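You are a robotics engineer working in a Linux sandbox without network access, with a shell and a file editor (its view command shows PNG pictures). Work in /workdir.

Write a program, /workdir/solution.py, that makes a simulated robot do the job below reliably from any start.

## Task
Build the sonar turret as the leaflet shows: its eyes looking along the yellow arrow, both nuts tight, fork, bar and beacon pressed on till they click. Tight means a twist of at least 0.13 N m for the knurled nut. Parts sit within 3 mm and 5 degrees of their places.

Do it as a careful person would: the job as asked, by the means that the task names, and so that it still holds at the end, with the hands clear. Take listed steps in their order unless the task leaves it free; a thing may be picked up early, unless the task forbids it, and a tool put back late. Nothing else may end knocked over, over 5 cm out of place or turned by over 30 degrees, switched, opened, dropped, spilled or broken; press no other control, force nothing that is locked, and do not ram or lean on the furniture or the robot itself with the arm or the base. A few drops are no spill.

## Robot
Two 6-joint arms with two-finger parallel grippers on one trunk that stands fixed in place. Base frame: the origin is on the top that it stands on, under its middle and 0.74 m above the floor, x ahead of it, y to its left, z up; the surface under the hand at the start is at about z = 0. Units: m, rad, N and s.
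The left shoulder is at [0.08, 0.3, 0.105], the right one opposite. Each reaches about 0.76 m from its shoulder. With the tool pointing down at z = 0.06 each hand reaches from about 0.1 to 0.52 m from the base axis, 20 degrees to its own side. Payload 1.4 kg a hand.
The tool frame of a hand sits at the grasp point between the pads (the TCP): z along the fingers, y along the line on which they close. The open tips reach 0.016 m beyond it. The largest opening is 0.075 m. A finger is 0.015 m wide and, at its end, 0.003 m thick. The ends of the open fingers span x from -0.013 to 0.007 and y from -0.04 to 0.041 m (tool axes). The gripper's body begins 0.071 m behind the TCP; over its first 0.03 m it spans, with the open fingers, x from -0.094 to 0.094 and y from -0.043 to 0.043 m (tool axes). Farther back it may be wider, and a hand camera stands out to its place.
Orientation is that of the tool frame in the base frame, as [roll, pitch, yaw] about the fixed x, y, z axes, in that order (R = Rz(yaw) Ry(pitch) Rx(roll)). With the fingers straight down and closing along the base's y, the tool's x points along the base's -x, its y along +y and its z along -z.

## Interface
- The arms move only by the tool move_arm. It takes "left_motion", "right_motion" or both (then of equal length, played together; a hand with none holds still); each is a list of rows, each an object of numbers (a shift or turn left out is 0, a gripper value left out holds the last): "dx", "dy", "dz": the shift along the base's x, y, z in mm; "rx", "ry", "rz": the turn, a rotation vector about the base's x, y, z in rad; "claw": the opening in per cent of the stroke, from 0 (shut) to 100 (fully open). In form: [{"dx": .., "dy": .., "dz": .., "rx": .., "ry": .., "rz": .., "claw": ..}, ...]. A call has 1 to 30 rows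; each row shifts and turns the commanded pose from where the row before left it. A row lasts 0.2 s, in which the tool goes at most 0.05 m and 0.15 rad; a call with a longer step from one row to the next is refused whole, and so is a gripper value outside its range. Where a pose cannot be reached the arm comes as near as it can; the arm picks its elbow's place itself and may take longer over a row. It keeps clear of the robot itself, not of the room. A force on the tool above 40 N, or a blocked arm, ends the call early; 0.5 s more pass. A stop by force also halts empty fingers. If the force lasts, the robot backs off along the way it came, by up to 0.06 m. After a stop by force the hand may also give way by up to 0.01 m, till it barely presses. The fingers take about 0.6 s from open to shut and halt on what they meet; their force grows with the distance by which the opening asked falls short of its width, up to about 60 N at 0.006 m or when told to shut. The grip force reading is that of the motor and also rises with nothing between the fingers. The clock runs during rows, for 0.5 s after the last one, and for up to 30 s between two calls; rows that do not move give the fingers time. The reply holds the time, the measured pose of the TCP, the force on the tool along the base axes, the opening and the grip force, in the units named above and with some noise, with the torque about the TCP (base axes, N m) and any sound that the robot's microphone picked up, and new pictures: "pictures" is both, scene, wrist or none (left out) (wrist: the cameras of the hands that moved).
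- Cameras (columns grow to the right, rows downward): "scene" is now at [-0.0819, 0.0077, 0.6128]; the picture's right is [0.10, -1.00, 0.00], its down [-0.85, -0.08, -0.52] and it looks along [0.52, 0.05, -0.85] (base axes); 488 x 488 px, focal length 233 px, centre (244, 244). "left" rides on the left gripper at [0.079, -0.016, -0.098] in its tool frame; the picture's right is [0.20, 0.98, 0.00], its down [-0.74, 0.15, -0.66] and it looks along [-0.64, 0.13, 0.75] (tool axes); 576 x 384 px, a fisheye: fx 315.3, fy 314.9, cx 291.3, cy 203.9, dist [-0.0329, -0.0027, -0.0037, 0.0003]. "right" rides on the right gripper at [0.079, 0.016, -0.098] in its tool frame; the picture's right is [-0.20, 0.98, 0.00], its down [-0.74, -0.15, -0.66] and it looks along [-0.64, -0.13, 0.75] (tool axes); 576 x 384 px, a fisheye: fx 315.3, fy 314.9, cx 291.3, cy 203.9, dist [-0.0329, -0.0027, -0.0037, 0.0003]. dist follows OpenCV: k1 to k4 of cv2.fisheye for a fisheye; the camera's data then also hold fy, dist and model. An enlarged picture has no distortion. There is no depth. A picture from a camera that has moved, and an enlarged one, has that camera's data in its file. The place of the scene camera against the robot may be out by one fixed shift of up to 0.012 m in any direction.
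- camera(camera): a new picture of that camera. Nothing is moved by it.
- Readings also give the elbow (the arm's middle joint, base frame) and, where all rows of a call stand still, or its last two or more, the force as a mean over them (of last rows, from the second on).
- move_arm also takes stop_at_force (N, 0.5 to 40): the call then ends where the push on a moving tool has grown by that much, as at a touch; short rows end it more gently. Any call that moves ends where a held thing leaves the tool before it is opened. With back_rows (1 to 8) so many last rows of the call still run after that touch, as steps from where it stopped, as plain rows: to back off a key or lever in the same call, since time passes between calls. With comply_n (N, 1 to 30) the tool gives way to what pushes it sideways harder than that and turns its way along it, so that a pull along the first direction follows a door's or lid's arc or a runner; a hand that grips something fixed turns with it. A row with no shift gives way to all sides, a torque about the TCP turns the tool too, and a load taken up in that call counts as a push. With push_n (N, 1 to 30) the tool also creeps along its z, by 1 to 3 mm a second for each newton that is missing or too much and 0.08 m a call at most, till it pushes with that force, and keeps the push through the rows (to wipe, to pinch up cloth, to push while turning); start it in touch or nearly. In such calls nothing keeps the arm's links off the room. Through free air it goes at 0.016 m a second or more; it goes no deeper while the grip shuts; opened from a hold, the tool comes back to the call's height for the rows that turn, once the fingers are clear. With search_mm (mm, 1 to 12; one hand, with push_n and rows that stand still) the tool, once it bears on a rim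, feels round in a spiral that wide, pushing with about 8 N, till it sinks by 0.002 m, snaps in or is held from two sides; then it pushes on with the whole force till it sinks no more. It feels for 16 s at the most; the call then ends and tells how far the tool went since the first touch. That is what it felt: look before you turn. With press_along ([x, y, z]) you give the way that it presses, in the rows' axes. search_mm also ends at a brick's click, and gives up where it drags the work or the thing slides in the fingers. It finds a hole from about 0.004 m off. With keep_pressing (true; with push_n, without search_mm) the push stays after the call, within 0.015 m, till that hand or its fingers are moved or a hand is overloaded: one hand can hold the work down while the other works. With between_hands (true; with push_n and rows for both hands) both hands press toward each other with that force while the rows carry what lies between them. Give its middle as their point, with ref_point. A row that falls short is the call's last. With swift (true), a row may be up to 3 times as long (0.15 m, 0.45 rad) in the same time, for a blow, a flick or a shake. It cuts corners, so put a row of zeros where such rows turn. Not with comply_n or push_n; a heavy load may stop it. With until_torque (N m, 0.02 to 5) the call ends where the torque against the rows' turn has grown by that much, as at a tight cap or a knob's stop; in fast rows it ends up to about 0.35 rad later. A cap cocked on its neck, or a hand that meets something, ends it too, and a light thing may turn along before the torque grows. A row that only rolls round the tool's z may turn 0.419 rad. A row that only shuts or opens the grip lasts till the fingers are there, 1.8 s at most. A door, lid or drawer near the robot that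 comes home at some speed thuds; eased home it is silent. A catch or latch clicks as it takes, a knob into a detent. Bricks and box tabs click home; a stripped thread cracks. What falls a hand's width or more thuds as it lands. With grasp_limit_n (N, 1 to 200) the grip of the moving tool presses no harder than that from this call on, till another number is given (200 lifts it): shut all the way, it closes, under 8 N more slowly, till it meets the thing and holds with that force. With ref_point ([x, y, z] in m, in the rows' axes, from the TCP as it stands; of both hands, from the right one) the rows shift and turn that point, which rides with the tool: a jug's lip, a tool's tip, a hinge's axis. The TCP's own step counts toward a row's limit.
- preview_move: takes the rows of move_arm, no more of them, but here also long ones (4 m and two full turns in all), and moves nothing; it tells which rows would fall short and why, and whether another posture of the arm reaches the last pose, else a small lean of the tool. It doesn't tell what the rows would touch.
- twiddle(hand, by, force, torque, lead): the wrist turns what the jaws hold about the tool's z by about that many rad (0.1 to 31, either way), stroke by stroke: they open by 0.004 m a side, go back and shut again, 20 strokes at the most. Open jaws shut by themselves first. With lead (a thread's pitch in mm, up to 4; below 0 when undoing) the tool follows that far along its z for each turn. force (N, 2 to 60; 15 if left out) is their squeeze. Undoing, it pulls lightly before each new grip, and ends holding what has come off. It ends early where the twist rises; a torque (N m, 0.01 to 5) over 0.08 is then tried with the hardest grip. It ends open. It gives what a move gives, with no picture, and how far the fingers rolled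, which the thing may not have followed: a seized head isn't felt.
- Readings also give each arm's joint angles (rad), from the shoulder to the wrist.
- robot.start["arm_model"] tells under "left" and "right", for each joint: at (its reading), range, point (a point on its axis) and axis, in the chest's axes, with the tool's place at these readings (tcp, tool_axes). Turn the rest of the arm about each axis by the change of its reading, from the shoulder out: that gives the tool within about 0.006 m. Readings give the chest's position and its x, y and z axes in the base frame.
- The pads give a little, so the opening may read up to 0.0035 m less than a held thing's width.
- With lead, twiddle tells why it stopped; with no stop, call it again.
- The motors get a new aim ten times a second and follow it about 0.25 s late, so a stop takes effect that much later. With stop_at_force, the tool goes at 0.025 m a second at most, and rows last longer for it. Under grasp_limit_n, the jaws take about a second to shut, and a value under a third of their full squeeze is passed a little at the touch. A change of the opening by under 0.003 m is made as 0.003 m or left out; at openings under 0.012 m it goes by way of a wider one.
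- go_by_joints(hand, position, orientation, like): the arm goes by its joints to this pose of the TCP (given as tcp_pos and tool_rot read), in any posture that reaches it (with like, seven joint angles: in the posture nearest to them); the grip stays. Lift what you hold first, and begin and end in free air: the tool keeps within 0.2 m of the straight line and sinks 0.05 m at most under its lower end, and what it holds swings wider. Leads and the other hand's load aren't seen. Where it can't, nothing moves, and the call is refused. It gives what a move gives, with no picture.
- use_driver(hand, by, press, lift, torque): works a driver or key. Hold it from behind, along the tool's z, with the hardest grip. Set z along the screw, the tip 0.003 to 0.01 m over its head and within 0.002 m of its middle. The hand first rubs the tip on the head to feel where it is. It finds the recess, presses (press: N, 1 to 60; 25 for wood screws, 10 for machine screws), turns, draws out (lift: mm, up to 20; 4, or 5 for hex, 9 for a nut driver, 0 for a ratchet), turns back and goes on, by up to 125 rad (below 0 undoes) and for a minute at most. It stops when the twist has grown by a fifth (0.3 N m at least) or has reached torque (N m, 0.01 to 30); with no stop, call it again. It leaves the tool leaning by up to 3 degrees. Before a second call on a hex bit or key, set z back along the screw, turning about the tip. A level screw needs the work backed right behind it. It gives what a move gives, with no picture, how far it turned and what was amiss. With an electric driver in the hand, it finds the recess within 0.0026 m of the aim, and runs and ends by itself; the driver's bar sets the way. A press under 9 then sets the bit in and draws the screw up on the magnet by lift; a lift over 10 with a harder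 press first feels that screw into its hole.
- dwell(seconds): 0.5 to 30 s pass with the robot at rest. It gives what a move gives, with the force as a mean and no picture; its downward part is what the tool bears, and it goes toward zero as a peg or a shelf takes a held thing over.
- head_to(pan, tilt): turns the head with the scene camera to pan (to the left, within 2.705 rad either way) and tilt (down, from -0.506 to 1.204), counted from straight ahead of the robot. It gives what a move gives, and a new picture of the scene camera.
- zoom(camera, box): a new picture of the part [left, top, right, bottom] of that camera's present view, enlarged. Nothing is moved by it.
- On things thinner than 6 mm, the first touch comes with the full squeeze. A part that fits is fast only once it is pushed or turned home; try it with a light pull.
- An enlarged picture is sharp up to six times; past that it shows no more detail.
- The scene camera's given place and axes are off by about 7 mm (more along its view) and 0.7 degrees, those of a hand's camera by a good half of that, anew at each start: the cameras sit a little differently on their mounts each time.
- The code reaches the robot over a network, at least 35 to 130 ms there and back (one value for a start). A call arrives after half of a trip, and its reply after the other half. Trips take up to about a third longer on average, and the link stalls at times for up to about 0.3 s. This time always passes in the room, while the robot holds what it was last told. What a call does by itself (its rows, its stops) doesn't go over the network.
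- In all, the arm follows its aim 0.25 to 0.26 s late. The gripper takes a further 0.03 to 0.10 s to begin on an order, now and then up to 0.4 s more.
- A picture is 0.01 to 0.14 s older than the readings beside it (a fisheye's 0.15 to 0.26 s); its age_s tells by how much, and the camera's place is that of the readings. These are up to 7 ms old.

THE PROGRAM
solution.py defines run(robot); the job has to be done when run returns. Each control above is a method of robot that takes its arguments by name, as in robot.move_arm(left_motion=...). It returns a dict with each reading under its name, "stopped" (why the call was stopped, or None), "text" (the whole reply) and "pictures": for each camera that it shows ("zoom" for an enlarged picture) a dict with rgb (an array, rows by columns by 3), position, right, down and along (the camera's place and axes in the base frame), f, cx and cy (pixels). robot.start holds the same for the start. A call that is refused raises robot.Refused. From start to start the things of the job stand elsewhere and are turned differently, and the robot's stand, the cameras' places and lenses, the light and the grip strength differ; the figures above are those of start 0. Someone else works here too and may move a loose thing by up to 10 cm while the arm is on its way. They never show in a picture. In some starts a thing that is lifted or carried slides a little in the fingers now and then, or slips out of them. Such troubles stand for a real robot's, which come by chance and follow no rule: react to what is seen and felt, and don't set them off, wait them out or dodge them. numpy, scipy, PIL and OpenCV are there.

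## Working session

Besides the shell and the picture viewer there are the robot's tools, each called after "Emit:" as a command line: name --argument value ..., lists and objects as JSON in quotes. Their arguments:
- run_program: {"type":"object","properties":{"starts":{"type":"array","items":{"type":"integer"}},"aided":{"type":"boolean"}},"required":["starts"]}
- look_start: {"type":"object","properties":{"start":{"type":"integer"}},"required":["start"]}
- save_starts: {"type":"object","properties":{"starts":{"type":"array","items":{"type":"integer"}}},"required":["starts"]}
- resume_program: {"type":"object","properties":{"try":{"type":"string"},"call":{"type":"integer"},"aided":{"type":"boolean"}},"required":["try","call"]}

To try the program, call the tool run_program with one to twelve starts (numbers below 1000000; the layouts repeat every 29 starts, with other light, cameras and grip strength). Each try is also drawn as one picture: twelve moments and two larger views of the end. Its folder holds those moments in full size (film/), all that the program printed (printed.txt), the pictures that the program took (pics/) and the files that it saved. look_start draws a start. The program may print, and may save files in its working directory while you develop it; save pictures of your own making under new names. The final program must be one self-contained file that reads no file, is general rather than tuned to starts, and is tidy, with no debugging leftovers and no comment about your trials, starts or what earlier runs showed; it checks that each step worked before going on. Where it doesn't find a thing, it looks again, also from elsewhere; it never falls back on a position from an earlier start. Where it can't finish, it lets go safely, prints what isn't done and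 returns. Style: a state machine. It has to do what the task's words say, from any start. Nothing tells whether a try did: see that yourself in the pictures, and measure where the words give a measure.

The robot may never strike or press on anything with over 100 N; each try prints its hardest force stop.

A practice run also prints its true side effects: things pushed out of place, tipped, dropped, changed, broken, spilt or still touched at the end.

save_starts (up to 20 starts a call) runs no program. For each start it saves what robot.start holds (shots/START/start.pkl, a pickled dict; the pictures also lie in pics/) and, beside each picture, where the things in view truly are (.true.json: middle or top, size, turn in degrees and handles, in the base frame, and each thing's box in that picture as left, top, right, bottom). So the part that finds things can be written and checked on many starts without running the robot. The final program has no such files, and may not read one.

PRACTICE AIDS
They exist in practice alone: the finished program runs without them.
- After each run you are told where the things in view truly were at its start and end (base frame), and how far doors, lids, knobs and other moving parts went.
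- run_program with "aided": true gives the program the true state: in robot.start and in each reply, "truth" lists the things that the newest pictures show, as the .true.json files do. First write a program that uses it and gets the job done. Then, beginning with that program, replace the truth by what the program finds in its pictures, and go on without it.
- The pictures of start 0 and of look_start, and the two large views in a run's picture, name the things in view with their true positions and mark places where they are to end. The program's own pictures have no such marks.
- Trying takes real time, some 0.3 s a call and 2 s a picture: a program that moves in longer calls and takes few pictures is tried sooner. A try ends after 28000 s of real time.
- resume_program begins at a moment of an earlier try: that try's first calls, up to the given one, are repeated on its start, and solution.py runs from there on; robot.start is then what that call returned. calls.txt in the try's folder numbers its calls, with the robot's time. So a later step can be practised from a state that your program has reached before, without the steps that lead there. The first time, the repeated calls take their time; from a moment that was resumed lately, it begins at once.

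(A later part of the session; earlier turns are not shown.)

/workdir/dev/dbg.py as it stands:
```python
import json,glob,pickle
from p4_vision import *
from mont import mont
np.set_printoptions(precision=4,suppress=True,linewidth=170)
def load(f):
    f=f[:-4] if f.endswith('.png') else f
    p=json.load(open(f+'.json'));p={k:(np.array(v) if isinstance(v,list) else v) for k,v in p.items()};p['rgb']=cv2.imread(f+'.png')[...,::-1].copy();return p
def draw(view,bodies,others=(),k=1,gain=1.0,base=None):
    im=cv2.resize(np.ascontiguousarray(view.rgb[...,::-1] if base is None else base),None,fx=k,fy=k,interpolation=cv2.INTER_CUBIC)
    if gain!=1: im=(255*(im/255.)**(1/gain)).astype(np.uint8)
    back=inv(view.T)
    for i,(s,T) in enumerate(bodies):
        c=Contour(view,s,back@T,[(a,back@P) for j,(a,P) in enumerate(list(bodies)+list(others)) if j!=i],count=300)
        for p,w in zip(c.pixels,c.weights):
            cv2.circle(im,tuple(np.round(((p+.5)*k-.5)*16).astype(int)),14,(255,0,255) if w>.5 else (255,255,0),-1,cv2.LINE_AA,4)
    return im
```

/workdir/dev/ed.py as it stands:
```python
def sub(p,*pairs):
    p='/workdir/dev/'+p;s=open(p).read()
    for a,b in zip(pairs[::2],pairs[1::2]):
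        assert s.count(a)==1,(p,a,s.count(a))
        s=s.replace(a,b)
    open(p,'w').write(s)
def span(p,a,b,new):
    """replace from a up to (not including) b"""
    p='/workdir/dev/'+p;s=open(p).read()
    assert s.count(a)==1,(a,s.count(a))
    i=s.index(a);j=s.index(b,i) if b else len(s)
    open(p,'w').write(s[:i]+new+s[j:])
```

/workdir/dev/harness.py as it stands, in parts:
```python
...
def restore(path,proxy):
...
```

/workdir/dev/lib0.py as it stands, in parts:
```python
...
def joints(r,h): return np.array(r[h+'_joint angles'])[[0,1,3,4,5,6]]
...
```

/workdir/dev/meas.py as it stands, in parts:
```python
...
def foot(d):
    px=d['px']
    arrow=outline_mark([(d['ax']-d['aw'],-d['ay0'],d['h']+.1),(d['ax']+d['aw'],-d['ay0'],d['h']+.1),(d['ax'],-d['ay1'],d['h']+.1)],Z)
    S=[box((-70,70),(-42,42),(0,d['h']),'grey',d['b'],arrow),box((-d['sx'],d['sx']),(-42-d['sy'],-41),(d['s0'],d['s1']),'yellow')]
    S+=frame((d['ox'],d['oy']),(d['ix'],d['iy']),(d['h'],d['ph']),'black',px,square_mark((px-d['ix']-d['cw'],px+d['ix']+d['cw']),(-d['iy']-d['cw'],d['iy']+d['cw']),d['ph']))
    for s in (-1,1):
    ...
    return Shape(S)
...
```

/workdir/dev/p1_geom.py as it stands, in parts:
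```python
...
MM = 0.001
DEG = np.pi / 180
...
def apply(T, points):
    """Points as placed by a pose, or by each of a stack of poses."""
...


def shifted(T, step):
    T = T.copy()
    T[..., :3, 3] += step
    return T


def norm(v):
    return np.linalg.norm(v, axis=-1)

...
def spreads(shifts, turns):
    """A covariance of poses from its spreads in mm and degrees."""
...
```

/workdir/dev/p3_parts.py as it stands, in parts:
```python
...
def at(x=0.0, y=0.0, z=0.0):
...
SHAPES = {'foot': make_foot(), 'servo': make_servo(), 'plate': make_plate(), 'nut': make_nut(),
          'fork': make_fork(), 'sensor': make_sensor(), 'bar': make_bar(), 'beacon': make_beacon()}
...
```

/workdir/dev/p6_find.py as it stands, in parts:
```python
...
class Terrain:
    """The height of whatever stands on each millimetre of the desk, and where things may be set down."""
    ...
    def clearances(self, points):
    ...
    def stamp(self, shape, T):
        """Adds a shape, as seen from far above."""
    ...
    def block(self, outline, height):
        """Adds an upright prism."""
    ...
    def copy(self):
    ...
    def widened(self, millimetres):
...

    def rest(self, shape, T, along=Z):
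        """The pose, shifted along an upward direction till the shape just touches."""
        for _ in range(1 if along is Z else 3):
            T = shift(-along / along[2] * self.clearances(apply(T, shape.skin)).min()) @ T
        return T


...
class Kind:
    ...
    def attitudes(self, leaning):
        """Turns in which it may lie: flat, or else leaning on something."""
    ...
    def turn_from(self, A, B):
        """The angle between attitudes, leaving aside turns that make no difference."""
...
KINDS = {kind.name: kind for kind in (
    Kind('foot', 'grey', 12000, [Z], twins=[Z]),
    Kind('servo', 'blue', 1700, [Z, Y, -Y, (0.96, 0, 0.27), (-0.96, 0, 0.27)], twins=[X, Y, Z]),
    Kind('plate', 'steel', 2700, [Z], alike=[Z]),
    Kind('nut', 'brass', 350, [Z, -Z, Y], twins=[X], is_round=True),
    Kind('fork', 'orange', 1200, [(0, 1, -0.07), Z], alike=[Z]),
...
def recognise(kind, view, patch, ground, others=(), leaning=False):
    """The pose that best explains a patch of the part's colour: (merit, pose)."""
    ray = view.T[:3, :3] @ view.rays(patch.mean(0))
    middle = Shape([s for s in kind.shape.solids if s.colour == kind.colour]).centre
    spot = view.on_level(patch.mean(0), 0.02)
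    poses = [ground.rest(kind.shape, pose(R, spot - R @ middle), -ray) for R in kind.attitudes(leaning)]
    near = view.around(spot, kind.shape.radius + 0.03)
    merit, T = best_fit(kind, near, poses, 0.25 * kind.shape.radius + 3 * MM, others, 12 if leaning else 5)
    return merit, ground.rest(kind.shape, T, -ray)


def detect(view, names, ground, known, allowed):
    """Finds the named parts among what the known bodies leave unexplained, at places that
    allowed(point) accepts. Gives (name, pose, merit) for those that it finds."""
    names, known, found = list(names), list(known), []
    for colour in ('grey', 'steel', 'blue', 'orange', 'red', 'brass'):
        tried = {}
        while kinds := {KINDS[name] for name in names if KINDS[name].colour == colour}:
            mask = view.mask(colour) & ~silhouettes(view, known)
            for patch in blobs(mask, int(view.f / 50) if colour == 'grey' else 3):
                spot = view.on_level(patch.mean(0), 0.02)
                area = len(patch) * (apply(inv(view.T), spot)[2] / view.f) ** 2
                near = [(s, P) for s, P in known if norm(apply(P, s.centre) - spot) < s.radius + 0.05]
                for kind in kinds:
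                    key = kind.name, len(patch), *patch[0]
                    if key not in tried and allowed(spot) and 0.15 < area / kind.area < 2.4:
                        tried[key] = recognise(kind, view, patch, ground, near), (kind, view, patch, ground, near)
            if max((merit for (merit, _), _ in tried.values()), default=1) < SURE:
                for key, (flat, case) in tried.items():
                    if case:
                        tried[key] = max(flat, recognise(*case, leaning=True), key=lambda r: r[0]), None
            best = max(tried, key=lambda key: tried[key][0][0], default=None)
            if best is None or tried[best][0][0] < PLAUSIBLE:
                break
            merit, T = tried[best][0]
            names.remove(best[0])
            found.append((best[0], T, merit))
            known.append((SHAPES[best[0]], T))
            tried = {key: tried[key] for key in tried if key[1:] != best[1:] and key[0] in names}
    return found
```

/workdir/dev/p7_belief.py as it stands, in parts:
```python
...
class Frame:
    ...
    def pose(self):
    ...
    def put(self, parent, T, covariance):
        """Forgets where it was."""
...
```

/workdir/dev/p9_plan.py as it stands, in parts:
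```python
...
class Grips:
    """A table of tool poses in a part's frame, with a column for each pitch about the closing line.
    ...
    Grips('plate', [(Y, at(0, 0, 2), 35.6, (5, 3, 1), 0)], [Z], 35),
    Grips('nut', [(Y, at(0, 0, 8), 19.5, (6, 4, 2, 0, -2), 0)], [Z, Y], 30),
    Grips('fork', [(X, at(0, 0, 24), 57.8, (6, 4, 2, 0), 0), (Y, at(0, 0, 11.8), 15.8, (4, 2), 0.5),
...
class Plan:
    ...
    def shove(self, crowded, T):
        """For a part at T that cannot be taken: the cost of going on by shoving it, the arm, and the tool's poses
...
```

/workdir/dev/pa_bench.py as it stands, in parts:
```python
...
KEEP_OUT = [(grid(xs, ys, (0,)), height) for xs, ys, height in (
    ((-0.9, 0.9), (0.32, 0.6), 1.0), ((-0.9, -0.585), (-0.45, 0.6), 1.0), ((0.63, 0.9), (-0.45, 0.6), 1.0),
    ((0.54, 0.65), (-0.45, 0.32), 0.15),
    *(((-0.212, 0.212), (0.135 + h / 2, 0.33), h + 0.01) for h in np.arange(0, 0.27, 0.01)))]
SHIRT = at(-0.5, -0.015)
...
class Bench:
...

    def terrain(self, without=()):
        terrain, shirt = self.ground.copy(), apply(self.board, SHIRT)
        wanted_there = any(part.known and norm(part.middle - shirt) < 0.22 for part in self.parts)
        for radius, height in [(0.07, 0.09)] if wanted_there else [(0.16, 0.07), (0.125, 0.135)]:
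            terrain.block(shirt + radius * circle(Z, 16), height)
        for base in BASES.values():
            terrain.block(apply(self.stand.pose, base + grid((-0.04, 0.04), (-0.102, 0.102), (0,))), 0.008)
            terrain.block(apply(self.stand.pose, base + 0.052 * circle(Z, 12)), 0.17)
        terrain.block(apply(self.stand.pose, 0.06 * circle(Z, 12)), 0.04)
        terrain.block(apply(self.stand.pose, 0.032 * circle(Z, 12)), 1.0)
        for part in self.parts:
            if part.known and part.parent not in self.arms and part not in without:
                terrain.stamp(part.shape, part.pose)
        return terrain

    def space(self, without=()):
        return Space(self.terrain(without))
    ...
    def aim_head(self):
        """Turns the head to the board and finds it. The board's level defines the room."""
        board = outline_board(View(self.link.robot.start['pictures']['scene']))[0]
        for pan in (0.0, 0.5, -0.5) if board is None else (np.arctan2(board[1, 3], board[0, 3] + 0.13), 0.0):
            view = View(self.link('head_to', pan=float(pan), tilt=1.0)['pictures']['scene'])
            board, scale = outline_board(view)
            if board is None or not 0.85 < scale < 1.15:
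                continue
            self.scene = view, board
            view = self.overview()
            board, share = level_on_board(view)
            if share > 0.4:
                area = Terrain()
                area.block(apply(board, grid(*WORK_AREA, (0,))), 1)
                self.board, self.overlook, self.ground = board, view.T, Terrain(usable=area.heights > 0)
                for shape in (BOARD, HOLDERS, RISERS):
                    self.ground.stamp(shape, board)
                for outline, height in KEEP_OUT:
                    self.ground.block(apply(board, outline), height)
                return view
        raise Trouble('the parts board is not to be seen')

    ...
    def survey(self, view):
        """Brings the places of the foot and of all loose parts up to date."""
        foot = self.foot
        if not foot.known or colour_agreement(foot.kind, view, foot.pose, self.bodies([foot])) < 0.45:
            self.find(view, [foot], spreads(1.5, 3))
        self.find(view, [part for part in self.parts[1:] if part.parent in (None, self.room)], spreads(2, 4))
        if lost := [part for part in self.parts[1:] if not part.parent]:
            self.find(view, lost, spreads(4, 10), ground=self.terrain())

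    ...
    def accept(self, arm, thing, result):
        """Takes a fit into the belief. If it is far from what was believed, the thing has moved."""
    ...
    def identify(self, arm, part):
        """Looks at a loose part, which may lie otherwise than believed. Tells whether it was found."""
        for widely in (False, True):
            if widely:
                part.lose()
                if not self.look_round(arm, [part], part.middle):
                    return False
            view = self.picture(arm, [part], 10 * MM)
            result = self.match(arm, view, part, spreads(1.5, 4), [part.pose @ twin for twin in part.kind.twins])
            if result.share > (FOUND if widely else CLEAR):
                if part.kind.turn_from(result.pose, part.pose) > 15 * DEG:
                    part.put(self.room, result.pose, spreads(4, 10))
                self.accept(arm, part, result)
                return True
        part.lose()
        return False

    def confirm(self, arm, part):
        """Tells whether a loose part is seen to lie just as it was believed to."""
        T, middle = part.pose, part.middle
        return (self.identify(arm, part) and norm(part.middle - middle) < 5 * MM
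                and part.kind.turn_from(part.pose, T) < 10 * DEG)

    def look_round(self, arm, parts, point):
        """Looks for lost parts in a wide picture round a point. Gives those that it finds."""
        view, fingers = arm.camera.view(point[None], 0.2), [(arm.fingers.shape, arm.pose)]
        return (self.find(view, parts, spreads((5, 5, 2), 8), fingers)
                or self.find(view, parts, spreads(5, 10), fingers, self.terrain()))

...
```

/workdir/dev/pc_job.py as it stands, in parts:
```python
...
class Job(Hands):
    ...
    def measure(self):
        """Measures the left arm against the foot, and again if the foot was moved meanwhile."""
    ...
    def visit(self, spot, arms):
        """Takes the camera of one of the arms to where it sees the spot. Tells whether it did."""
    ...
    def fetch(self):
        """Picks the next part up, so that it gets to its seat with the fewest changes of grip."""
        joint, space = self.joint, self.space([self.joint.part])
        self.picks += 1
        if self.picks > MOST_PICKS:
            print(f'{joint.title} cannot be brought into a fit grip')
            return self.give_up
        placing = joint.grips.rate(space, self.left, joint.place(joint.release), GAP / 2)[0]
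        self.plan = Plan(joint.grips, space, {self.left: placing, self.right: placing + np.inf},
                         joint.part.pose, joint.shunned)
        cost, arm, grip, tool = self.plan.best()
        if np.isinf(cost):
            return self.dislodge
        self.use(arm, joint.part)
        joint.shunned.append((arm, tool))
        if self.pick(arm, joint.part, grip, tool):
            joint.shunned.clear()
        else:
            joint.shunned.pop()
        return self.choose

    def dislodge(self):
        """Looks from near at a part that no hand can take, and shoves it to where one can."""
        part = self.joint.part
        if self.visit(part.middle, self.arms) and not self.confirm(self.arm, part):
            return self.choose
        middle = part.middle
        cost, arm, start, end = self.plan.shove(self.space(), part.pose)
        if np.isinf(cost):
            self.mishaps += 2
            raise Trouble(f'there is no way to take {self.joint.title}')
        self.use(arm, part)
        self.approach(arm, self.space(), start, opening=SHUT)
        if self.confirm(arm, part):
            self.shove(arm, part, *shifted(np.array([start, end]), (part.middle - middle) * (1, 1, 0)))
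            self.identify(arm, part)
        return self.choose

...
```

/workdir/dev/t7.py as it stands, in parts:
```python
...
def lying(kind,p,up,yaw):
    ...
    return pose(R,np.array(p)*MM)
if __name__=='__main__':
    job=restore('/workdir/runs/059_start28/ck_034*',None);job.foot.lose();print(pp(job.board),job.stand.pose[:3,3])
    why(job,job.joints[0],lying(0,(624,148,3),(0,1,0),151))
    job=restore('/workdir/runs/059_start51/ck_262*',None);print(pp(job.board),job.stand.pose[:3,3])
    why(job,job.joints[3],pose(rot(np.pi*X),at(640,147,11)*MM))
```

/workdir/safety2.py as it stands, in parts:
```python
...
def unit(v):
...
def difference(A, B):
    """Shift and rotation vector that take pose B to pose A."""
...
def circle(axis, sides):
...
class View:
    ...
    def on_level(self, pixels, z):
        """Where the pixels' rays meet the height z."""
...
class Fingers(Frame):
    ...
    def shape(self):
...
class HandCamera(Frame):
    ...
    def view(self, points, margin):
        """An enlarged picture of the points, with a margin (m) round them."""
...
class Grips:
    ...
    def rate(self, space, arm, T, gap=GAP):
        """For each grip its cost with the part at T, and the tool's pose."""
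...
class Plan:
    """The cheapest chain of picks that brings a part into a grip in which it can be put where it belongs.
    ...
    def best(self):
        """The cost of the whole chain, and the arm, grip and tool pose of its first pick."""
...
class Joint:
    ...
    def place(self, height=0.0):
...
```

```bash
cd /workdir; cat dev/p7_belief.py; sed -n 44,50p dev/p3_parts.py; sed -n 83,92p dev/p3_parts.py; cat dev/p2_shape.py
```

```text
from p6_find import *


# ---------------------------------------------------------------- what is believed about all poses

class Belief:
    """A Kalman filter over the errors of all frames: the arms, the cameras and the parts."""

    def __init__(self):
        self.frames, self.P = [], np.zeros((0, 0))

    def add(self, frame, covariance):
        self.frames.append(frame)
        self.P = block_diag(self.P, covariance)
        return slice(len(self.P) - len(covariance), len(self.P))

    def doubt(self, base, frame):
        """The covariance of a frame's pose against another's, in the room's axes."""
        H = frame.slope(frame.middle) - base.slope(frame.middle)
        return H @ self.P @ H.T

    def measure(self, base, frame, T, noise, rest=0.0):
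        """Takes in that the frame stands at T, nudged by rest, if base is where it is believed."""
        relative = inv(base.pose) @ T @ shift(frame.pivot)
        applied = np.zeros(len(self.P))
        for _ in range(3):
            H = frame.slope(frame.middle) - base.slope(frame.middle)
            gain = np.linalg.solve(H @ self.P @ H.T + noise, H @ self.P).T
            error = difference(base.pose @ relative, frame.pose @ shift(frame.pivot)) + rest
            step = gain @ (error + H @ applied) - applied
            applied += step
            for each in self.frames:
                each.correct(step[each.slots])
        kept = np.eye(len(self.P)) - gain @ H
        self.P = kept @ self.P @ kept.T + gain @ noise @ gain.T


class Frame:
    """An uncertain pose that rides on a parent frame. Its errors count in its own axes, about its pivot."""

    def __init__(self, belief, parent, local, covariance, pivot=ORIGIN):
        self.belief, self.parent, self.local, self.pivot = belief, parent, local, pivot
        self.slots = belief.add(self, covariance)

    @property
    def pose(self):
        return self.parent.pose @ self.local if self.parent else self.local

    @property
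    def known(self):
        return True

    @property
    def middle(self):
        return apply(self.pose, self.pivot)

    def own_slope(self, point):
        R = self.pose[:3, :3]
        return np.block([[R, np.cross(R.T, point - self.middle).T], [0 * R, R]])

    def slope(self, point):
        """How a point of the frame shifts, and the frame turns, with each of the belief's errors."""
        H = self.parent.slope(point) if self.parent else np.zeros((6, len(self.belief.P)))
        H[:, self.slots] += self.own_slope(point)
        return H

    def correct(self, step):
        self.local = self.local @ shift(step[:3]) @ turn(step[3:], self.pivot)

    def loosen(self, covariance):
        """Adds doubt, given in the room's axes."""
        back = self.own_slope(self.middle).T
        self.belief.P[self.slots, self.slots] += back @ covariance @ back.T

    def attach(self, parent):
        """Lets it ride on another frame from where it is."""
        before, T = self.slope(self.middle), self.pose
        self.parent, self.local = parent, inv(parent.pose) @ T
        change = np.eye(len(self.belief.P))
        change[self.slots] += self.own_slope(self.middle).T @ (before - self.slope(self.middle))
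        self.belief.P = change @ self.belief.P @ change.T

    def put(self, parent, T, covariance):
        """Forgets where it was."""
        self.parent, self.local = parent, inv(parent.pose) @ T
        self.belief.P[self.slots] = self.belief.P[:, self.slots] = 0
        self.loosen(covariance)


class Part(Frame):
    def __init__(self, belief, name):
        self.name, self.kind, self.shape = name, KINDS[name], SHAPES[name]
        super().__init__(belief, None, np.eye(4), spreads(0, 0), self.shape.centre)

    @property
    def known(self):
        return bool(self.parent) and self.parent.known

    def lose(self):
        """Keeps only the place where it was last."""
        self.parent, self.local = None, self.pose
def make_nut():
    return Shape([lathe(ORIGIN, [(9.65, 4), (9.95, 4.7), (9.95, 11.1), (9.4, 12)], 'brass',
                        marks=round_mark(at(z=12), 2.85, Z)),
                  lathe(ORIGIN, [(4.7, 0), (5, 0.3), (5, 4)], 'brass', sides=16,
                        marks=round_mark(ORIGIN, 2.8, -Z))], slack=0.15 * MM)


SHAPES = {'foot': make_foot(), 'servo': make_servo(), 'plate': make_plate(), 'nut': make_nut(),
          'fork': make_fork(), 'sensor': make_sensor(), 'bar': make_bar(), 'beacon': make_beacon()}


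# The parts board, with the leaflet toward its +y, and what is fixed on it.
BOARD_TOP = 11 * MM
BOARD = Shape([box((-250, 250), (-135, 135), (10, 11), 'green'), box((-250, 250), (-135, 135), (0, 10), 'wood')])
HOLDERS = Shape([box((107, 163), (-24, 4), (11, 21), 'black'), box((198, 222), (-22, 2), (11, 21), 'black'),
                 lathe(at(135, -80), [(14, 11), (14, 17)], 'wood'), lathe(at(135, -80), [(3, 17), (3, 25)], 'steel')])
RISERS = Shape([box((x - 5, x + 5), (-10, 20), (11, 23), 'wood') for x in (-188, -132)])
from p1_geom import *


# ---------------------------------------------------------------- shapes made of convex solids

class Solid:
    """A convex piece of one colour; edges are its creases as (from, to, normal, normal)."""

    def __init__(self, vertices, colour, edges=()):
        self.vertices = np.asarray(vertices, float) * MM
        planes = ConvexHull(self.vertices).equations
        self.planes = planes[np.unique(np.round(planes, 5), axis=0, return_index=True)[1]]
        self.colour = colour
        self.edges = np.array(edges, float).reshape(-1, 4, 3) * [[MM], [MM], [1], [1]]
        self.centre = (self.vertices.min(0) + self.vertices.max(0)) / 2
        self.radius = norm(self.vertices - self.centre).max()


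def box(xs, ys, zs, colour, bevel=0.0, marks=()):
    low, high = np.sort(np.array([xs, ys, zs], float)).T
    middle, half = (low + high) / 2, (high - low) / 2
    signs = grid((-1, 1), (-1, 1), (-1, 1))
    rounding = unit(grid((0, 1), (0, 1), (0, 1))[1:]) if bevel else np.zeros((1, 3))
    vertices = [middle + s * (half - bevel + bevel * d) for s in signs for d in rounding]
    edges = []
    for a in range(3):
        for s in signs[signs[:, a] < 0]:
            inset = half - 0.29 * bevel
            inset[a] = half[a] - bevel
            normals = np.delete(np.diag(s), a, 0)
            edges.append((middle + s * inset, middle + (s + 2 * np.eye(3)[a]) * inset, *normals))
    return Solid(vertices, colour, edges + list(marks))


def circle(axis, sides):
    a = np.arange(sides) * 2 * np.pi / sides
    return np.c_[np.cos(a), np.sin(a), 0 * a] @ rot(swing(Z, axis)).T


def lathe(origin, profile, colour, axis=Z, sides=24, marks=()):
    """A round solid from (radius, height) pairs; its sharper rims are creases."""
    ring = circle(axis, sides)
    rims = [origin + r * ring + h * np.asarray(axis) for r, h in profile]
    outline = np.array([(0, profile[0][1])] + list(profile) + [(0, profile[-1][1])], float)
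    slopes = unit(np.diff(outline, axis=0))
    edges = []
    for rim, before, after in zip(rims, slopes, slopes[1:]):
        if before @ after < 0.75:
            for a, b, out in zip(rim, np.roll(rim, -1, 0), unit(ring + np.roll(ring, -1, 0))):
                edges.append((a, b, *(s[1] * out - s[0] * np.asarray(axis) for s in (before, after))))
    return Solid(np.vstack(rims), colour, edges + list(marks))


def outline_mark(points, normal):
    points = np.asarray(points, float)
    return [(a, b, normal, normal) for a, b in zip(points, np.roll(points, -1, 0))]


def round_mark(centre, radius, normal):
    return outline_mark(centre + radius * circle(normal, 20), normal)


def square_mark(xs, ys, z, normal=Z):
    return outline_mark([(xs[0], ys[0], z), (xs[1], ys[0], z), (xs[1], ys[1], z), (xs[0], ys[1], z)], normal)


def frame(outer, inner, zs, colour, x=0.0, marks=()):
    """Four walls round a rectangular opening, from the half sizes outside and inside."""
    (ox, oy), (ix, iy) = outer, inner
    ends = [box((x + s * ix, x + s * ox), (-oy, oy), zs, colour) for s in (-1, 1)]
    return ends + [box((x - ix, x + ix), (-oy, -iy), zs, colour, marks=marks),
                   box((x - ix, x + ix), (iy, oy), zs, colour)]


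def skin(solid, spacing):
    """Points all over a solid's surface, about the spacing apart."""
    points = [solid.vertices]
    for corners in solid.vertices[ConvexHull(solid.vertices).simplices]:
        n = int(2 * norm(corners - np.roll(corners, 1, 0)).max() / spacing) + 1
        a, b = np.tril_indices(n + 1)
        points.append(np.c_[n - a, a - b, b] @ corners / n)
    points = np.vstack(points)
    outermost = np.argsort(-norm(points - solid.centre))
    return points[outermost[np.unique(np.floor(points[outermost] / spacing), axis=0, return_index=True)[1]]]


class Shape:
    """Its solids may be off the true thing by slack. Below the floor, they are too rough for matching pictures."""

    def __init__(self, solids, floor=-np.inf, slack=0.0):
        self.solids, self.floor, self.slack = solids, floor, slack
        self.vertices = np.vstack([s.vertices for s in solids])
        self.low, self.high = self.vertices.min(0), self.vertices.max(0)
        self.centre = (self.low + self.high) / 2
        self.radius = norm(self.vertices - self.centre).max()

    def skin(self):
        return np.vstack([skin(solid, 3 * MM) for solid in self.solids])


def cast(bodies, rays):
    """Distance, solid's number and surface normal where unit rays from the origin first meet
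    the bodies, which are (shape, pose) pairs."""
    depth = np.full(len(rays), np.inf)
    which = np.full(len(rays), -1)
    normals = np.zeros((len(rays), 3))
    number = -1
    for shape, T in bodies:
        eye, local = inv(T)[:3, 3], rays @ T[:3, :3]
        for solid in shape.solids:
            number += 1
            towards = solid.centre - eye
            near = np.flatnonzero(towards @ towards - np.maximum(local @ towards, 0) ** 2 < solid.radius ** 2)
            if not len(near):
                continue
            rate = local[near] @ solid.planes[:, :3].T
            rate[rate == 0] = 1e-12
            t = -(solid.planes[:, :3] @ eye + solid.planes[:, 3]) / rate
            entries = np.where(rate < 0, t, -np.inf)
            face, entry = entries.argmax(1), entries.max(1)
            hit = (entry < np.where(rate > 0, t, np.inf).min(1)) & (entry > 0) & (entry < depth[near])
            depth[near[hit]], which[near[hit]] = entry[hit], number
            normals[near[hit]] = solid.planes[face[hit], :3] @ T[:3, :3].T
    return depth, which, normals
```

```bash
cd /workdir; cat dev/p4_vision.py; ls dev
```

```text
from p2_shape import *


# ---------------------------------------------------------------- pictures and edge fitting

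BOARD_TINT = np.array([-0.37, -0.2], np.float32)


class View:
    """An enlarged (pinhole) picture with the pose of its camera."""

    def __init__(self, picture, T=None, bias=0.0):
        self.rgb = picture['rgb']
        self.f = picture['f']
        self.centre = np.array([picture['cx'], picture['cy']]) - 0.5
        self.T = camera_pose(picture) if T is None else T
        self.size = np.array(self.rgb.shape[1::-1])
        self.smooth = cv2.GaussianBlur(np.sqrt(self.rgb.astype(np.float32) + 4), (0, 0), 0.8)
        levels = np.log(self.smooth ** 2 + 4)
        tint = levels[..., ::2] - levels[..., 1:2]
        sample = tint[::4, ::4].reshape(-1, 2)
        board = (np.abs(sample - BOARD_TINT - (-0.05, 0)) < (0.22, 0.13)).all(1)
        self.bias = np.median(sample[board], 0) - BOARD_TINT if board.mean() > 0.03 else bias
        self.tint = tint - self.bias

    def mask(self, colour):
        """Where the picture has a colour, by its red and blue against its green."""
        red, blue = self.tint[..., 0], self.tint[..., 1]
        if colour == 'blue':
            return (blue > 0.25) & (red < -0.15)
        if colour == 'red':
            return (red > 0.65) & (blue > -0.55)
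        if colour in ('orange', 'brass'):
            reddish = red > np.where(self.rgb[..., 0] > 240, 0.3, 0.43)
            return reddish & (blue < -0.5) if colour == 'orange' else ~reddish & (blue < -0.62)
        if colour == 'green':
            return (red < -0.25) & (np.abs(blue + 0.2) < 0.1)
        return (np.abs(red) < 0.13) & (np.abs(blue - 0.02) < 0.16)

    def around(self, point, radius):
        """The part of the view that shows a ball in the room."""
        half = 1.3 * self.f * radius / apply(inv(self.T), point)[2]
        (left, top), (right, bottom) = np.clip(self.project(point) + [[-half], [half]], 0, self.size).astype(int)
        part = copy.copy(self)
        part.rgb, part.smooth, part.tint = (a[top:bottom, left:right] for a in (self.rgb, self.smooth, self.tint))
        part.centre, part.size = self.centre - (left, top), np.array([right - left, bottom - top])
        return part

    def project(self, points):
        """Of points in the room."""
        return self.pixels(apply(inv(self.T), points))

    def on_level(self, pixels, z):
        """Where the pixels' rays meet the height z."""
        rays = self.rays(pixels) @ self.T[:3, :3].T
        return self.T[:3, 3] + rays * (z - self.T[2, 3]) / np.minimum(rays[..., 2:], -1e-3)

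    def pixels(self, points):
        """Of points in the camera's frame."""
        return self.centre + self.f * points[..., :2] / np.maximum(points[..., 2:], 1e-3)

    def rays(self, pixels):
        flat = (np.asarray(pixels, float) - self.centre) / self.f
        return unit(np.concatenate([flat, np.ones_like(flat[..., :1])], -1))

    def shows(self, pixels, border=3):
        return ((pixels > border) & (pixels < self.size - 1 - border)).all(-1)


def camera_pose(picture):
    u, _, vt = np.linalg.svd(np.array([picture['right'], picture['down'], picture['along']]).T)
    return pose(u @ vt, picture['position'])


class Contour:
    """Samples of the edges that a shape at pose T (camera's frame) shows in a view."""

    def __init__(self, view, shape, T, others=(), count=350):
        eye = inv(T)[:3, 3]
        segments, owners, printed = [], [], []
        for k, solid in enumerate(shape.solids):
            flat = view.pixels(apply(T, solid.vertices)).astype(np.float32)
            hull = solid.vertices[cv2.convexHull(flat, returnPoints=False)[:, 0]]
            creases = solid.edges[(np.einsum('nij,nj->ni', solid.edges[:, 2:],
                                             unit(eye - solid.edges[:, 0])) > 0.1).all(1)]
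            segments += [np.stack([hull, np.roll(hull, -1, 0)], 1), creases[:, :2]]
            owners.append(np.full(len(hull) + len(creases), k))
            printed += [np.zeros(len(hull), bool), (creases[:, 2] == creases[:, 3]).all(1)]
        segments, owners, printed = np.vstack(segments), np.concatenate(owners), np.concatenate(printed)
        ends = view.pixels(apply(T, segments))
        lengths = np.minimum(norm(ends[:, 1] - ends[:, 0]), view.size.max()) + 1e-6
        marks = np.cumsum(lengths)
        stations = np.arange(0.5, marks[-1], max(2.0, marks[-1] / (2 * count)))
        i = np.searchsorted(marks, stations)
        part = ((marks[i] - stations) / lengths[i])[:, None]
        points = segments[i, 1] + part * (segments[i, 0] - segments[i, 1])
        across = unit(ends[i, 1] - ends[i, 0])[:, ::-1] * (1, -1)
        seen = apply(T, points)
        pixels, distance = view.pixels(seen), norm(seen)
        step = across * (0.12 * MM * view.f / distance)[:, None]
        bodies = [(shape, T)] + list(others)
        depth, which, normals = (a.reshape(2, len(i), *a.shape[1:]) for a in
                                 cast(bodies, view.rays(np.vstack([pixels - step, pixels + step]))))
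        colours = np.array([s.colour for body, _ in bodies for s in body.solids] + [''])[which]
        in_front = (which != owners[i]) & (depth < distance - 0.6 * MM)
        in_front |= (which == owners[i]) & printed[i] & (depth < distance - 1.5 * MM)
        leap = np.abs(np.minimum(depth[0], 9) - np.minimum(depth[1], 9)) > 2 * MM
        two_colours = colours[0] != colours[1]
        bend = (normals[0] * normals[1]).sum(1) < 0.9
        keep = view.shows(pixels) & ~in_front.any(0) & (printed[i] | leap | two_colours | bend)
        keep &= points[:, 2] > shape.floor
        self.points, self.pixels, self.across = points[keep], pixels[keep], across[keep]
        self.weights = np.where(two_colours | printed[i], 1.0, 0.35)[keep]


def edge_profiles(view, pixels, across, reach):
    """Strength of the colour change along each sample's normal, for offsets -reach..reach."""
    offsets = np.arange(-reach - 1, reach + 2, dtype=np.float32)
    along = across[:, ::-1] * (1, -1)
    total = 0
    for side in (-1.5, 0, 1.5):
        at = ((pixels + side * along)[:, None] + offsets[:, None] * across[:, None]).astype(np.float32)
        total = total + cv2.remap(view.smooth, at, None, cv2.INTER_LINEAR, borderMode=cv2.BORDER_REPLICATE)
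    return norm(total[:, 2:] - total[:, :-2]) / 6


def match_edges(view, contour, reach):
    """For each sample the offset to the likeliest edge within reach, and a trust from 0 to 1."""
    strength = edge_profiles(view, contour.pixels, contour.across, reach + 1)
    left, middle, right = strength[:, :-2], strength[:, 1:-1], strength[:, 2:]
    offsets = np.arange(-reach, reach + 1)
    merit = ((middle >= left) & (middle > right)) * np.sqrt(middle) * np.exp(-(offsets / reach) ** 2)
    rows, best = np.arange(len(merit)), merit.argmax(1)
    a, b, c = left[rows, best], middle[rows, best], right[rows, best]
    fine = np.clip(0.5 * (a - c) / np.minimum(a - 2 * b + c, -1e-6), -0.5, 0.5)
    return offsets[best] + fine, np.clip((b - 0.08) / 0.25, 0, 1) * (merit[rows, best] > 0)


def pixel_jacobian(view, seen, across, about):
    """How far samples move along their normals as the body shifts, and turns about a point."""
    slope = view.f / seen[:, 2:] * np.c_[across, -(across * seen[:, :2]).sum(1) / seen[:, 2]]
    return np.c_[slope, np.cross(seen - about, slope)]


Fit = collections.namedtuple('Fit', 'pose share noise rest')


def fit(shape, T, view, others, reaches, doubt, prior=None):
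    """Moves a shape until its edges lie on those of the view, drawn toward prior (else T) as far as
    the covariance doubt allows. Gives the pose, the share of its edges that were found, the
    covariance of what the edges tell, and the further step that they alone would take."""
    prior = (T if prior is None else prior) @ shift(shape.centre)
    firmness, back = np.linalg.inv(doubt), inv(view.T)
    others = [(s, back @ P) for s, P in others]
    slack = shape.slack * view.f / norm(apply(back @ T, shape.centre))
    for reach in np.add(reaches, round(slack)):
        contour = Contour(view, shape, back @ T, others)
        if len(contour.points) < 12:
            return Fit(T, 0.0, None, None)
        offsets, trust = match_edges(view, contour, reach)
        targets = contour.pixels + offsets[:, None] * contour.across
        for spread in np.array([1, 0.5, 0.3, 0.25]) * reach + 0.2:
            middle, seen = apply(T, shape.centre), apply(back @ T, contour.points)
            error = ((targets - view.pixels(seen)) * contour.across).sum(1)
            J = pixel_jacobian(view, seen, contour.across, apply(back, middle)) @ np.kron(np.eye(2), back[:3, :3])
            w = contour.weights * trust / (1 + (error / spread) ** 2) ** 2 / (4 * spread ** 2)
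            H, pull = J.T @ (J * w[:, None]) + np.diag([25.0] * 3 + [0.1] * 3), J.T @ (w * error)
            step = np.linalg.solve(H + firmness, pull + firmness @ difference(prior, T @ shift(shape.centre)))
            T = shift(step[:3]) @ turn(step[3:], middle) @ T
    share = np.average(np.minimum(2 * trust, 1) * np.exp(-(error / (1.5 + slack)) ** 2), weights=contour.weights)
    return Fit(T, share, np.linalg.inv(H), np.linalg.solve(H, pull) - step)


def edge_maps(view, scale):
    """Blurred edge strength in a picture reduced by scale, for eight directions of the normal."""
    small = cv2.resize(view.smooth, None, fx=1 / scale, fy=1 / scale, interpolation=cv2.INTER_AREA)
    gx, gy = (cv2.Sobel(small, cv2.CV_32F, *order) / 8 for order in ((1, 0), (0, 1)))
    maps = []
    for a in np.arange(8) * np.pi / 8:
        c, s = np.float32(np.cos(a)), np.float32(np.sin(a))
        strength = np.maximum(norm(c * gx + s * gy) - norm(c * gy - s * gx), 0)
        maps.append(cv2.GaussianBlur(strength / (strength + 0.4), (0, 0), 0.8))
    return np.array(maps)


def slide(view, shape, poses, others=(), reach=60, scale=3):
    """Shifts each pose across the view to where its edges agree best; gives (merit, pose), best first."""
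    n = int(reach / scale)
    maps = np.pad(edge_maps(view, scale), ((0, 0), (n + 1, n + 1), (n + 1, n + 1)))
    windows = np.lib.stride_tricks.sliding_window_view(maps, (2 * n + 1, 2 * n + 1), (1, 2))
    back, results = inv(view.T), []
    for T in poses:
        contour = Contour(view, shape, back @ T, [(s, back @ P) for s, P in others], count=200)
        if len(contour.points) < 10:
            continue
        bins = np.round(np.arctan2(*contour.across.T[::-1]) * 8 / np.pi).astype(int) % 8
        u, v = np.round((contour.pixels.T + 0.5) / scale + 0.5).astype(int)
        merit = np.tensordot(contour.weights, windows[bins, v, u], 1) / contour.weights.sum()
        dv, du = np.unravel_index(merit.argmax(), merit.shape)
        middle = apply(back @ T, contour.points.mean(0))
        moved = view.rays(view.pixels(middle) + scale * np.array([du - n, dv - n])) * norm(middle)
        results.append((merit.max(), shift(view.T[:3, :3] @ (moved - middle)) @ T))
    return sorted(results, key=lambda result: -result[0])
__pycache__
build.py
cal1.py
cal2.py
cal_011_start0.pkl
cal_011_start10.pkl
cal_011_start44.pkl
dbg.py
devsol.py
e.py
ed.py
fing.py
harness.py
head.txt
k0.py
lib0.py
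m1.txt
m2.txt
meas.py
mont.py
ortho.py
p1_geom.py
p2_shape.py
p3_parts.py
p4_vision.py
p5_kin.py
p6_find.py
p7_belief.py
p8_robot.py
p9_plan.py
pa_bench.py
pb_hands.py
pc_job.py
plot.py
scenecams.pkl
stat1.py
stitch.py
t1.py
t2.py
t3.py
t4.py
t5.py
t6.py
t7.py
tdet.py
watch.py
x_survey.py
xs.py
```

```bash
cd /workdir/dev; cat > /tmp/e.py <<'E'
from ed import *
sub('p6_find.py',
"""    def rest(self, shape, T, along=Z):""",
"""    def narrowed(self, millimetres):
        return Terrain(-Terrain(-self.heights).widened(millimetres).heights)

    def rest(self, shape, T, along=Z):""",
'''    """The pose that best explains a patch of the part's colour: (merit, pose)."""''',
'''    """The pose that best explains a patch of the part's colour: (merit, pose).
    At an edge of the ground, the part may lie on top or down behind it."""''',
"""    spot = view.on_level(patch.mean(0), 0.02)
    poses = [ground.rest(kind.shape, pose(R, spot - R @ middle), -ray) for R in kind.attitudes(leaning)]
""","""    spot, poses = view.on_level(patch.mean(0), 0.02), []
    for R in kind.attitudes(leaning):
        upper, lower = (ground.rest(kind.shape, pose(R, point - R @ middle), -ray)
                        for point in (spot, view.on_level(patch.mean(0), 0.0)))
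        poses += [upper, lower] if abs(upper[2, 3] - lower[2, 3]) > 5 * MM else [upper]
""",
"    names, known, found = list(names), list(known), []\n","    names, known, ground, found = list(names), list(known), ground.narrowed(2), []\n")
sub('p7_belief.py',
"""        self.name, self.kind, self.shape = name, KINDS[name], SHAPES[name]
""","""        self.name, self.kind, self.shape, self.examined = name, KINDS[name], SHAPES[name], False
""",
"""    def lose(self):""","""    def put(self, parent, T, covariance):
        super().put(parent, T, covariance)
        self.examined = False

    def lose(self):""")
sub('pa_bench.py',
"""    def terrain(self, without=()):
        terrain, shirt = self.ground.copy(), apply(self.board, SHIRT)
""","""    def surfaces(self, without=()):
        \"\"\"What a part may lie on.\"\"\"
        terrain = self.ground.copy()
        for part in self.parts:
            if part.known and part.parent not in self.arms and part not in without:
                terrain.stamp(part.shape, part.pose)
        return terrain

    def terrain(self, without=()):
        \"\"\"What the arms have to keep off.\"\"\"
        terrain, shirt = self.surfaces(without), apply(self.board, SHIRT)
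        for outline, height in KEEP_OUT:
            terrain.block(apply(self.board, outline), height)
""",
"""        for part in self.parts:
            if part.known and part.parent not in self.arms and part not in without:
                terrain.stamp(part.shape, part.pose)
        return terrain

    def space""","""        return terrain

    def space""",
"""                for outline, height in KEEP_OUT:
                    self.ground.block(apply(board, outline), height)
""","",
"ground=self.terrain())","ground=self.surfaces())",
"fingers, self.terrain()))","fingers, self.surfaces()))",
"""                self.accept(arm, part, result)
                return True
        part.lose()
        return False

    def confirm(self, arm, part):
        \"\"\"Tells whether a loose part is seen to lie just as it was believed to.\"\"\"
        T, middle = part.pose, part.middle
        return (self.identify(arm, part) and norm(part.middle - middle) < 5 * MM
                and part.kind.turn_from(part.pose, T) < 10 * DEG)
""","""                self.accept(arm, part, result)
                self.touch_down(part)
                part.examined = True
                return True
        part.lose()
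        return False

    def touch_down(self, part):
        \"\"\"A part whose middle is off the board touches the desk; that tells how the arm errs in height.\"\"\"
        lowest = apply(part.pose, part.shape.vertices)[:, 2].min()
        round_it = self.ground.clearances(part.middle * (1, 1, 0) + 6 * MM * circle(Z, 8))
        if abs(lowest) < 15 * MM and round_it.min() > -MM:
            self.belief.measure(self.room, part, shifted(part.pose, -lowest * Z), spreads((500, 500, 1.2), 500))
""")
span('pc_job.py',"        if self.visit(part.middle, self.arms) and not self.confirm","        if np.isinf(cost):\n            self.mishaps","""        if not part.examined and self.visit(part.middle, self.arms):
            self.identify(self.arm, part)
            return self.choose
        T, middle = part.pose, part.middle
        cost, arm, start, end = self.plan.shove(self.space(), T)
""")
sub('pc_job.py',"        if self.confirm(arm, part):\n","        if self.identify(arm, part) and norm(part.middle - middle) < 0.015 and part.kind.turn_from(part.pose, T) < 0.3:\n")
sub('p9_plan.py',"Grips('nut', [(Y, at(0, 0, 8), 19.5, (6, 4, 2, 0, -2), 0)], [Z, Y], 30),",
"Grips('nut', [(Y, at(0, 0, 8), 19.5, (6, 4, 2, 0, -2), 0), (Y, at(0, 0, 5), 19.5, (3, 1.5), 0.8)], [Z, Y], 30),")
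E
PYTHONPATH=. python /tmp/e.py; cat tdet.py; grep -n "def spreads" -A6 p1_geom.py
```

```text
from dbg import *
from p6_find import *
import time,sys
NM={'turret foot':'foot','blue pan servo':'servo','clamp plate':'plate','knurled nut':'nut','sensor fork':'fork','sonar sensor':'sensor','top bar':'bar','red beacon':'beacon'}
ims=[]
for f in sorted(glob.glob('../runs/'+(sys.argv[1] if len(sys.argv)>1 else '01[23]*')+'/survey.pkl')):
    d=pickle.load(open(f,'rb'));v=View(stitch(d['tiles']))
    B=[t for t in d['start']['truth'] if 'board' in t['name']][0];TB=pose(rot(Z*B['yaw']*DEG),B['centre'][:2]+[0])
    t0=time.time();T,sh=level_on_board(v);v.T=TB@inv(T)@v.T
    g=Terrain();g.stamp(BOARD,TB);g.stamp(HOLDERS,TB);g.stamp(RISERS,TB)
    def allowed(p):
        x,y,_=apply(inv(TB),p);return abs(x)<.37 and -.28<y<(.15 if abs(x)<.24 else .25)
    res=detect(v,list(NM.values())+['nut'],g,[(HOLDERS,TB)],allowed)
    line=f'{f[8:19]} {time.time()-t0:.0f}s n={len(res)} '
    tr=d['start']['truth']+d['truth']
    for n,T,m in res:
        c=apply(T,SHAPES[n].centre);t=min([t for t in tr if NM.get(t['name'])==n],key=lambda t:norm(c-t['centre']))
        tilt=np.arccos(T[2,2])/DEG;yaw=np.arctan2(T[1,0],T[0,0])/DEG;per=180 if n in('plate','bar','fork') else 360
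        dy=0 if KINDS[n].is_round else (yaw-t['yaw']+per/2)%per-per/2
        e=norm(c-t['centre'])*1e3
        line+=f'{n[:3]} {m:.2f}'+(f' [{e:.0f}mm {tilt-t["tilt"]:.0f} {dy:.0f}]' if e>2.5 or abs(tilt-t['tilt'])>5 or abs(dy)>4 else '')+' | '
        if m<.65 or e>2.5 or abs(tilt-t['tilt'])>8 or abs(dy)>6:
            w=v.around(c,SHAPES[n].radius+.004);ims.append(cv2.resize(draw(w,[(SHAPES[n],T)],k=4),(220,220),interpolation=cv2.INTER_AREA));cv2.putText(ims[-1],f'{f[17:19]} {n} {m:.2f}',(3,14),0,.5,(0,255,255))
    print(line,flush=True)
if ims:mont(ims[:42],'../pics/m.png',7)
92:def spreads(shifts, turns):
93-    """A covariance of poses from its spreads in mm and degrees."""
94-    return np.diag(np.square(np.r_[np.ones(3) * shifts * MM, np.ones(3) * turns * DEG]))
```

```bash
cd /workdir/dev; ls ../runs/*/survey.pkl | wc -l; time OMP_NUM_THREADS=1 python tdet.py 2>&1 | cut -c1-220
```

```text
15
012_start0/ 4s n=9 foo 0.78 | pla 0.84 | sen 0.93 | ser 0.86 | bar 0.92 | for 0.89 | bea 0.89 | nut 0.89 | nut 0.85 | 
012_start2/ 2s n=9 foo 0.79 | pla 0.85 | ser 0.83 | sen 0.83 | bar 0.88 | for 0.83 | bea 0.89 | nut 0.86 [0mm 5 0] | nut 0.85 [1mm 5 0] | 
012_start7/ 2s n=7 foo 0.74 | pla 0.80 | sen 0.94 | bar 0.91 | for 0.78 | bea 0.95 | nut 0.90 [0mm 5 0] | 
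013_start31 2s n=9 foo 0.79 | pla 0.82 | sen 0.84 | ser 0.81 | bar 0.89 | for 0.82 | bea 0.87 | nut 0.82 [1mm 6 0] | nut 0.80 [1mm 6 0] | 
013_start32 4s n=9 foo 0.78 | pla 0.79 | ser 0.83 [3mm 1 1] | sen 0.76 | for 0.90 | bar 0.89 | bea 0.92 | nut 0.82 [1mm 6 0] | nut 0.81 [2mm -178 0] | 
013_start33 3s n=9 foo 0.80 | pla 0.86 | ser 0.91 | sen 0.88 | bar 0.92 | for 0.87 | bea 0.90 | nut 0.90 | nut 0.85 | 
013_start34 3s n=9 foo 0.79 | pla 0.85 | sen 0.95 | ser 0.90 | bar 0.84 | for 0.81 [3mm -6 -2] | bea 0.93 | nut 0.88 | nut 0.88 | 
013_start35 5s n=9 foo 0.68 [4mm 4 0] | pla 0.84 | sen 0.89 | ser 0.85 | bar 0.91 | for 0.87 | bea 0.83 | nut 0.89 | nut 0.86 | 
013_start36 3s n=8 foo 0.74 | pla 0.78 | sen 0.94 | ser 0.80 | bar 0.92 | for 0.82 | bea 0.95 | nut 0.87 [0mm 5 0] | 
013_start38 5s n=9 foo 0.65 [3mm 1 -2] | pla 0.85 | sen 0.90 | ser 0.90 | bar 0.91 | for 0.86 | bea 0.89 | nut 0.88 | nut 0.87 [1mm 5 0] | 
013_start44 3s n=9 foo 0.77 | pla 0.85 | sen 0.83 | ser 0.82 | bar 0.91 | for 0.89 | bea 0.87 | nut 0.85 | nut 0.85 [1mm 5 0] | 
013_start48 3s n=9 foo 0.78 | pla 0.77 | sen 0.96 | ser 0.73 | bar 0.92 | for 0.85 | bea 0.88 | nut 0.85 | nut 0.84 [1mm 5 0] | 
013_start49 3s n=9 foo 0.79 | pla 0.86 | sen 0.93 | ser 0.87 | bar 0.91 | for 0.86 | bea 0.92 | nut 0.88 | nut 0.82 [2mm -20 0] | 
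013_start50 3s n=9 foo 0.65 [4mm -3 3] | pla 0.88 | sen 0.86 | ser 0.86 | bar 0.88 | for 0.79 | bea 0.92 | nut 0.88 [1mm 6 0] | nut 0.88 | 
013_start54 2s n=9 foo 0.76 | pla 0.86 | ser 0.86 | sen 0.83 | bar 0.90 | for 0.90 | bea 0.87 | nut 0.90 [2mm -177 0] | nut 0.85 | 
Traceback (most recent call last):
  File "/workdir/dev/tdet.py", line 25, in <module>
    if ims:mont(ims[:42],'../pics/m.png',7)
           ~~~~^^^^^^^^^^^^^^^^^^^^^^^^^^^^
TypeError: mont() missing 1 required positional argument: 'size'
real	0m47.594s
user	0m47.827s
sys	0m0.439s
```

```bash
cd /workdir; cat > dev/t8.py <<'E'
"""simulate a series of shoves"""
from t7 import *
def fix(job):
    job.ground=Terrain(usable=job.ground.usable)
    for shape in (BOARD, HOLDERS, RISERS):job.ground.stamp(shape, job.board)
    return job
def sim(job,jt,T,n=4):
    part=jt.part
    for k in range(n):
        part.put(job.room,job.ground.rest(part.shape,T),spreads(1,1));T=part.pose
        space=job.space([part]);t0=time.time()
        placing = jt.grips.rate(space, job.left, jt.place(jt.release), GAP / 2)[0]
        plan=Plan(jt.grips, space, {job.left: placing, job.right: placing + np.inf},T)
        c,arm,grip,tool=plan.best()
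        print(' at',np.round(part.middle*1e3),'board',np.round(apply(inv(job.board),part.middle)*1e3),f'plan {c:.1f}',arm.side,tuple(map(int,grip)),tool[:3,2])
        if np.isfinite(c):return
        c,arm,a,b=plan.shove(job.space(),T)
        if arm is None:print('  none');return
        way=difference(b,a)[:3];print(f'  shove {c:.1f}',arm.side,way*1e3,a[:3,2],f'{time.time()-t0:.0f}s')
        T=shifted(T,way-unit(way)*SHOVE_GAP/2)
if __name__=='__main__':
  w=sys.argv[1]
  if 'a' in w:
    job=fix(restore('/workdir/runs/059_start28/ck_034*',None));job.foot.put(job.room,pose(rot(-135*DEG*Z),at(319,361,3)*MM),spreads(1,1))
    for d in ((0,0),(5,0),(-5,0),(0,5),(0,-5),(15,0),(0,-15)):print(d);sim(job,job.joints[0],lying(0,(624+d[0],148+d[1],10),(0,1,0),151))
  if 'b' in w:
    job=fix(restore('/workdir/runs/059_start51/ck_262*',None))
    for d in ((0,0),(4,0),(-3,0),(0,4),(0,-4),(0,-8),(10,0)):print(d);sim(job,job.joints[3],pose(rot(np.pi*X),at(640+d[0],147+d[1],12)*MM))
  if 'c' in w:
    job=fix(restore('/workdir/runs/059_start7/ck_493*',None));print(job.stand.pose[:3,3])
    for d in ((0,0),(-4,0),(4,0)):print(d);sim(job,job.joints[5],lying(0,(128+d[0],263+d[1],2),(0,1,0.06),-12))
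E
OMP_NUM_THREADS=1 python dev/t8.py abc
```

```text
(0, 0)
 at [635. 168.  10.] board [-285.  131.   10.] plan 10.8 left (20, 19) [ 0.53 -0.3  -0.79]
(5, 0)
 at [640. 168.  10.] board [-289.  135.   10.] plan 10.8 left (20, 19) [ 0.53 -0.3  -0.79]
(-5, 0)
 at [630. 168.  10.] board [-282.  128.   10.] plan 11.0 left (18, 19) [ 0.53 -0.3  -0.79]
(0, 5)
 at [635. 173.  10.] board [-289.  128.   10.] plan 10.8 left (20, 19) [ 0.53 -0.3  -0.79]
(0, -5)
 at [635. 163.  10.] board [-282.  135.   10.] plan 10.8 left (20, 19) [ 0.53 -0.3  -0.79]
(15, 0)
 at [650. 168.  10.] board [-296.  142.   10.] plan 10.8 left (20, 19) [ 0.53 -0.3  -0.79]
(0, -15)
 at [635. 153.  21.] board [-274.  142.   21.] plan 11.3 left (18, 19) [ 0.53 -0.3  -0.79]
(0, 0)
 at [640. 147.   6.] board [-243.  156.    6.] plan 12.3 left (8, 18) [ 0.35 -0.61 -0.71]
(4, 0)
 at [644. 147.   6.] board [-245.  158.    6.] plan 10.8 left (8, 18) [ 0.35 -0.61 -0.71]
(-3, 0)
 at [637. 147.   6.] board [-240.  153.    6.] plan 11.1 left (12, 18) [ 0.35 -0.61 -0.71]
(0, 4)
 at [640. 151.   6.] board [-245.  153.    6.] plan 11.1 left (13, 18) [ 0.35 -0.61 -0.71]
(0, -4)
 at [640. 143.   6.] board [-240.  158.    6.] plan 12.3 left (9, 18) [ 0.35 -0.61 -0.71]
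(0, -8)
 at [640. 139.   6.] board [-237.  161.    6.] plan inf left (0, 0) [0. 0. 1.]
  shove 31.5 left [ -7.53 -18.79   0.  ] [ 0.33 -0.58 -0.74] 5s
 at [635. 125.   6.] board [-223.  167.    6.] plan inf left (0, 0) [0. 0. 1.]
  none
(10, 0)
 at [650. 147.   6.] board [-250.  163.    6.] plan 9.6 left (12, 18) [ 0.35 -0.61 -0.71]
[-0.01 -0.   -0.  ]
(0, 0)
 at [125. 250.   8.] board [ -10. -155.    8.] plan inf left (0, 0) [ 0.21  0.98 -0.06]
  shove 14.2 right [ -0.2  -95.63   0.  ] [-0.33  0.58 -0.74] 2s
 at [125. 159.   8.] board [  80. -156.    8.] plan 8.0 left (13, 24) [-0.01 -0.06 -1.  ]
(-4, 0)
 at [121. 250.   8.] board [ -10. -159.    8.] plan inf left (0, 0) [ 0.21  0.98 -0.06]
  shove 46.1 right [ 0.04 20.51  0.  ] [ 0.    0.5  -0.87] 2s
 at [121. 265.   8.] board [ -25. -159.    8.] plan inf left (0, 0) [ 0.21  0.98 -0.06]
  none
(4, 0)
 at [129. 250.  19.] board [ -10. -151.   19.] plan inf left (0, 0) [ 0.21  0.98 -0.06]
  shove 14.9 right [24.8  25.07  0.  ] [ 0.    0.5  -0.87] 2s
 at [150. 271.  19.] board [ -31. -130.   19.] plan inf left (0, 0) [ 0.21  0.98 -0.06]
  shove 9.3 left [  1.54 -21.48   0.  ] [-0.25 -0.43 -0.87] 3s
 at [151. 255.  19.] board [ -15. -129.   19.] plan 8.3 left (0, 38) [ 0.04  0.2  -0.98]
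```

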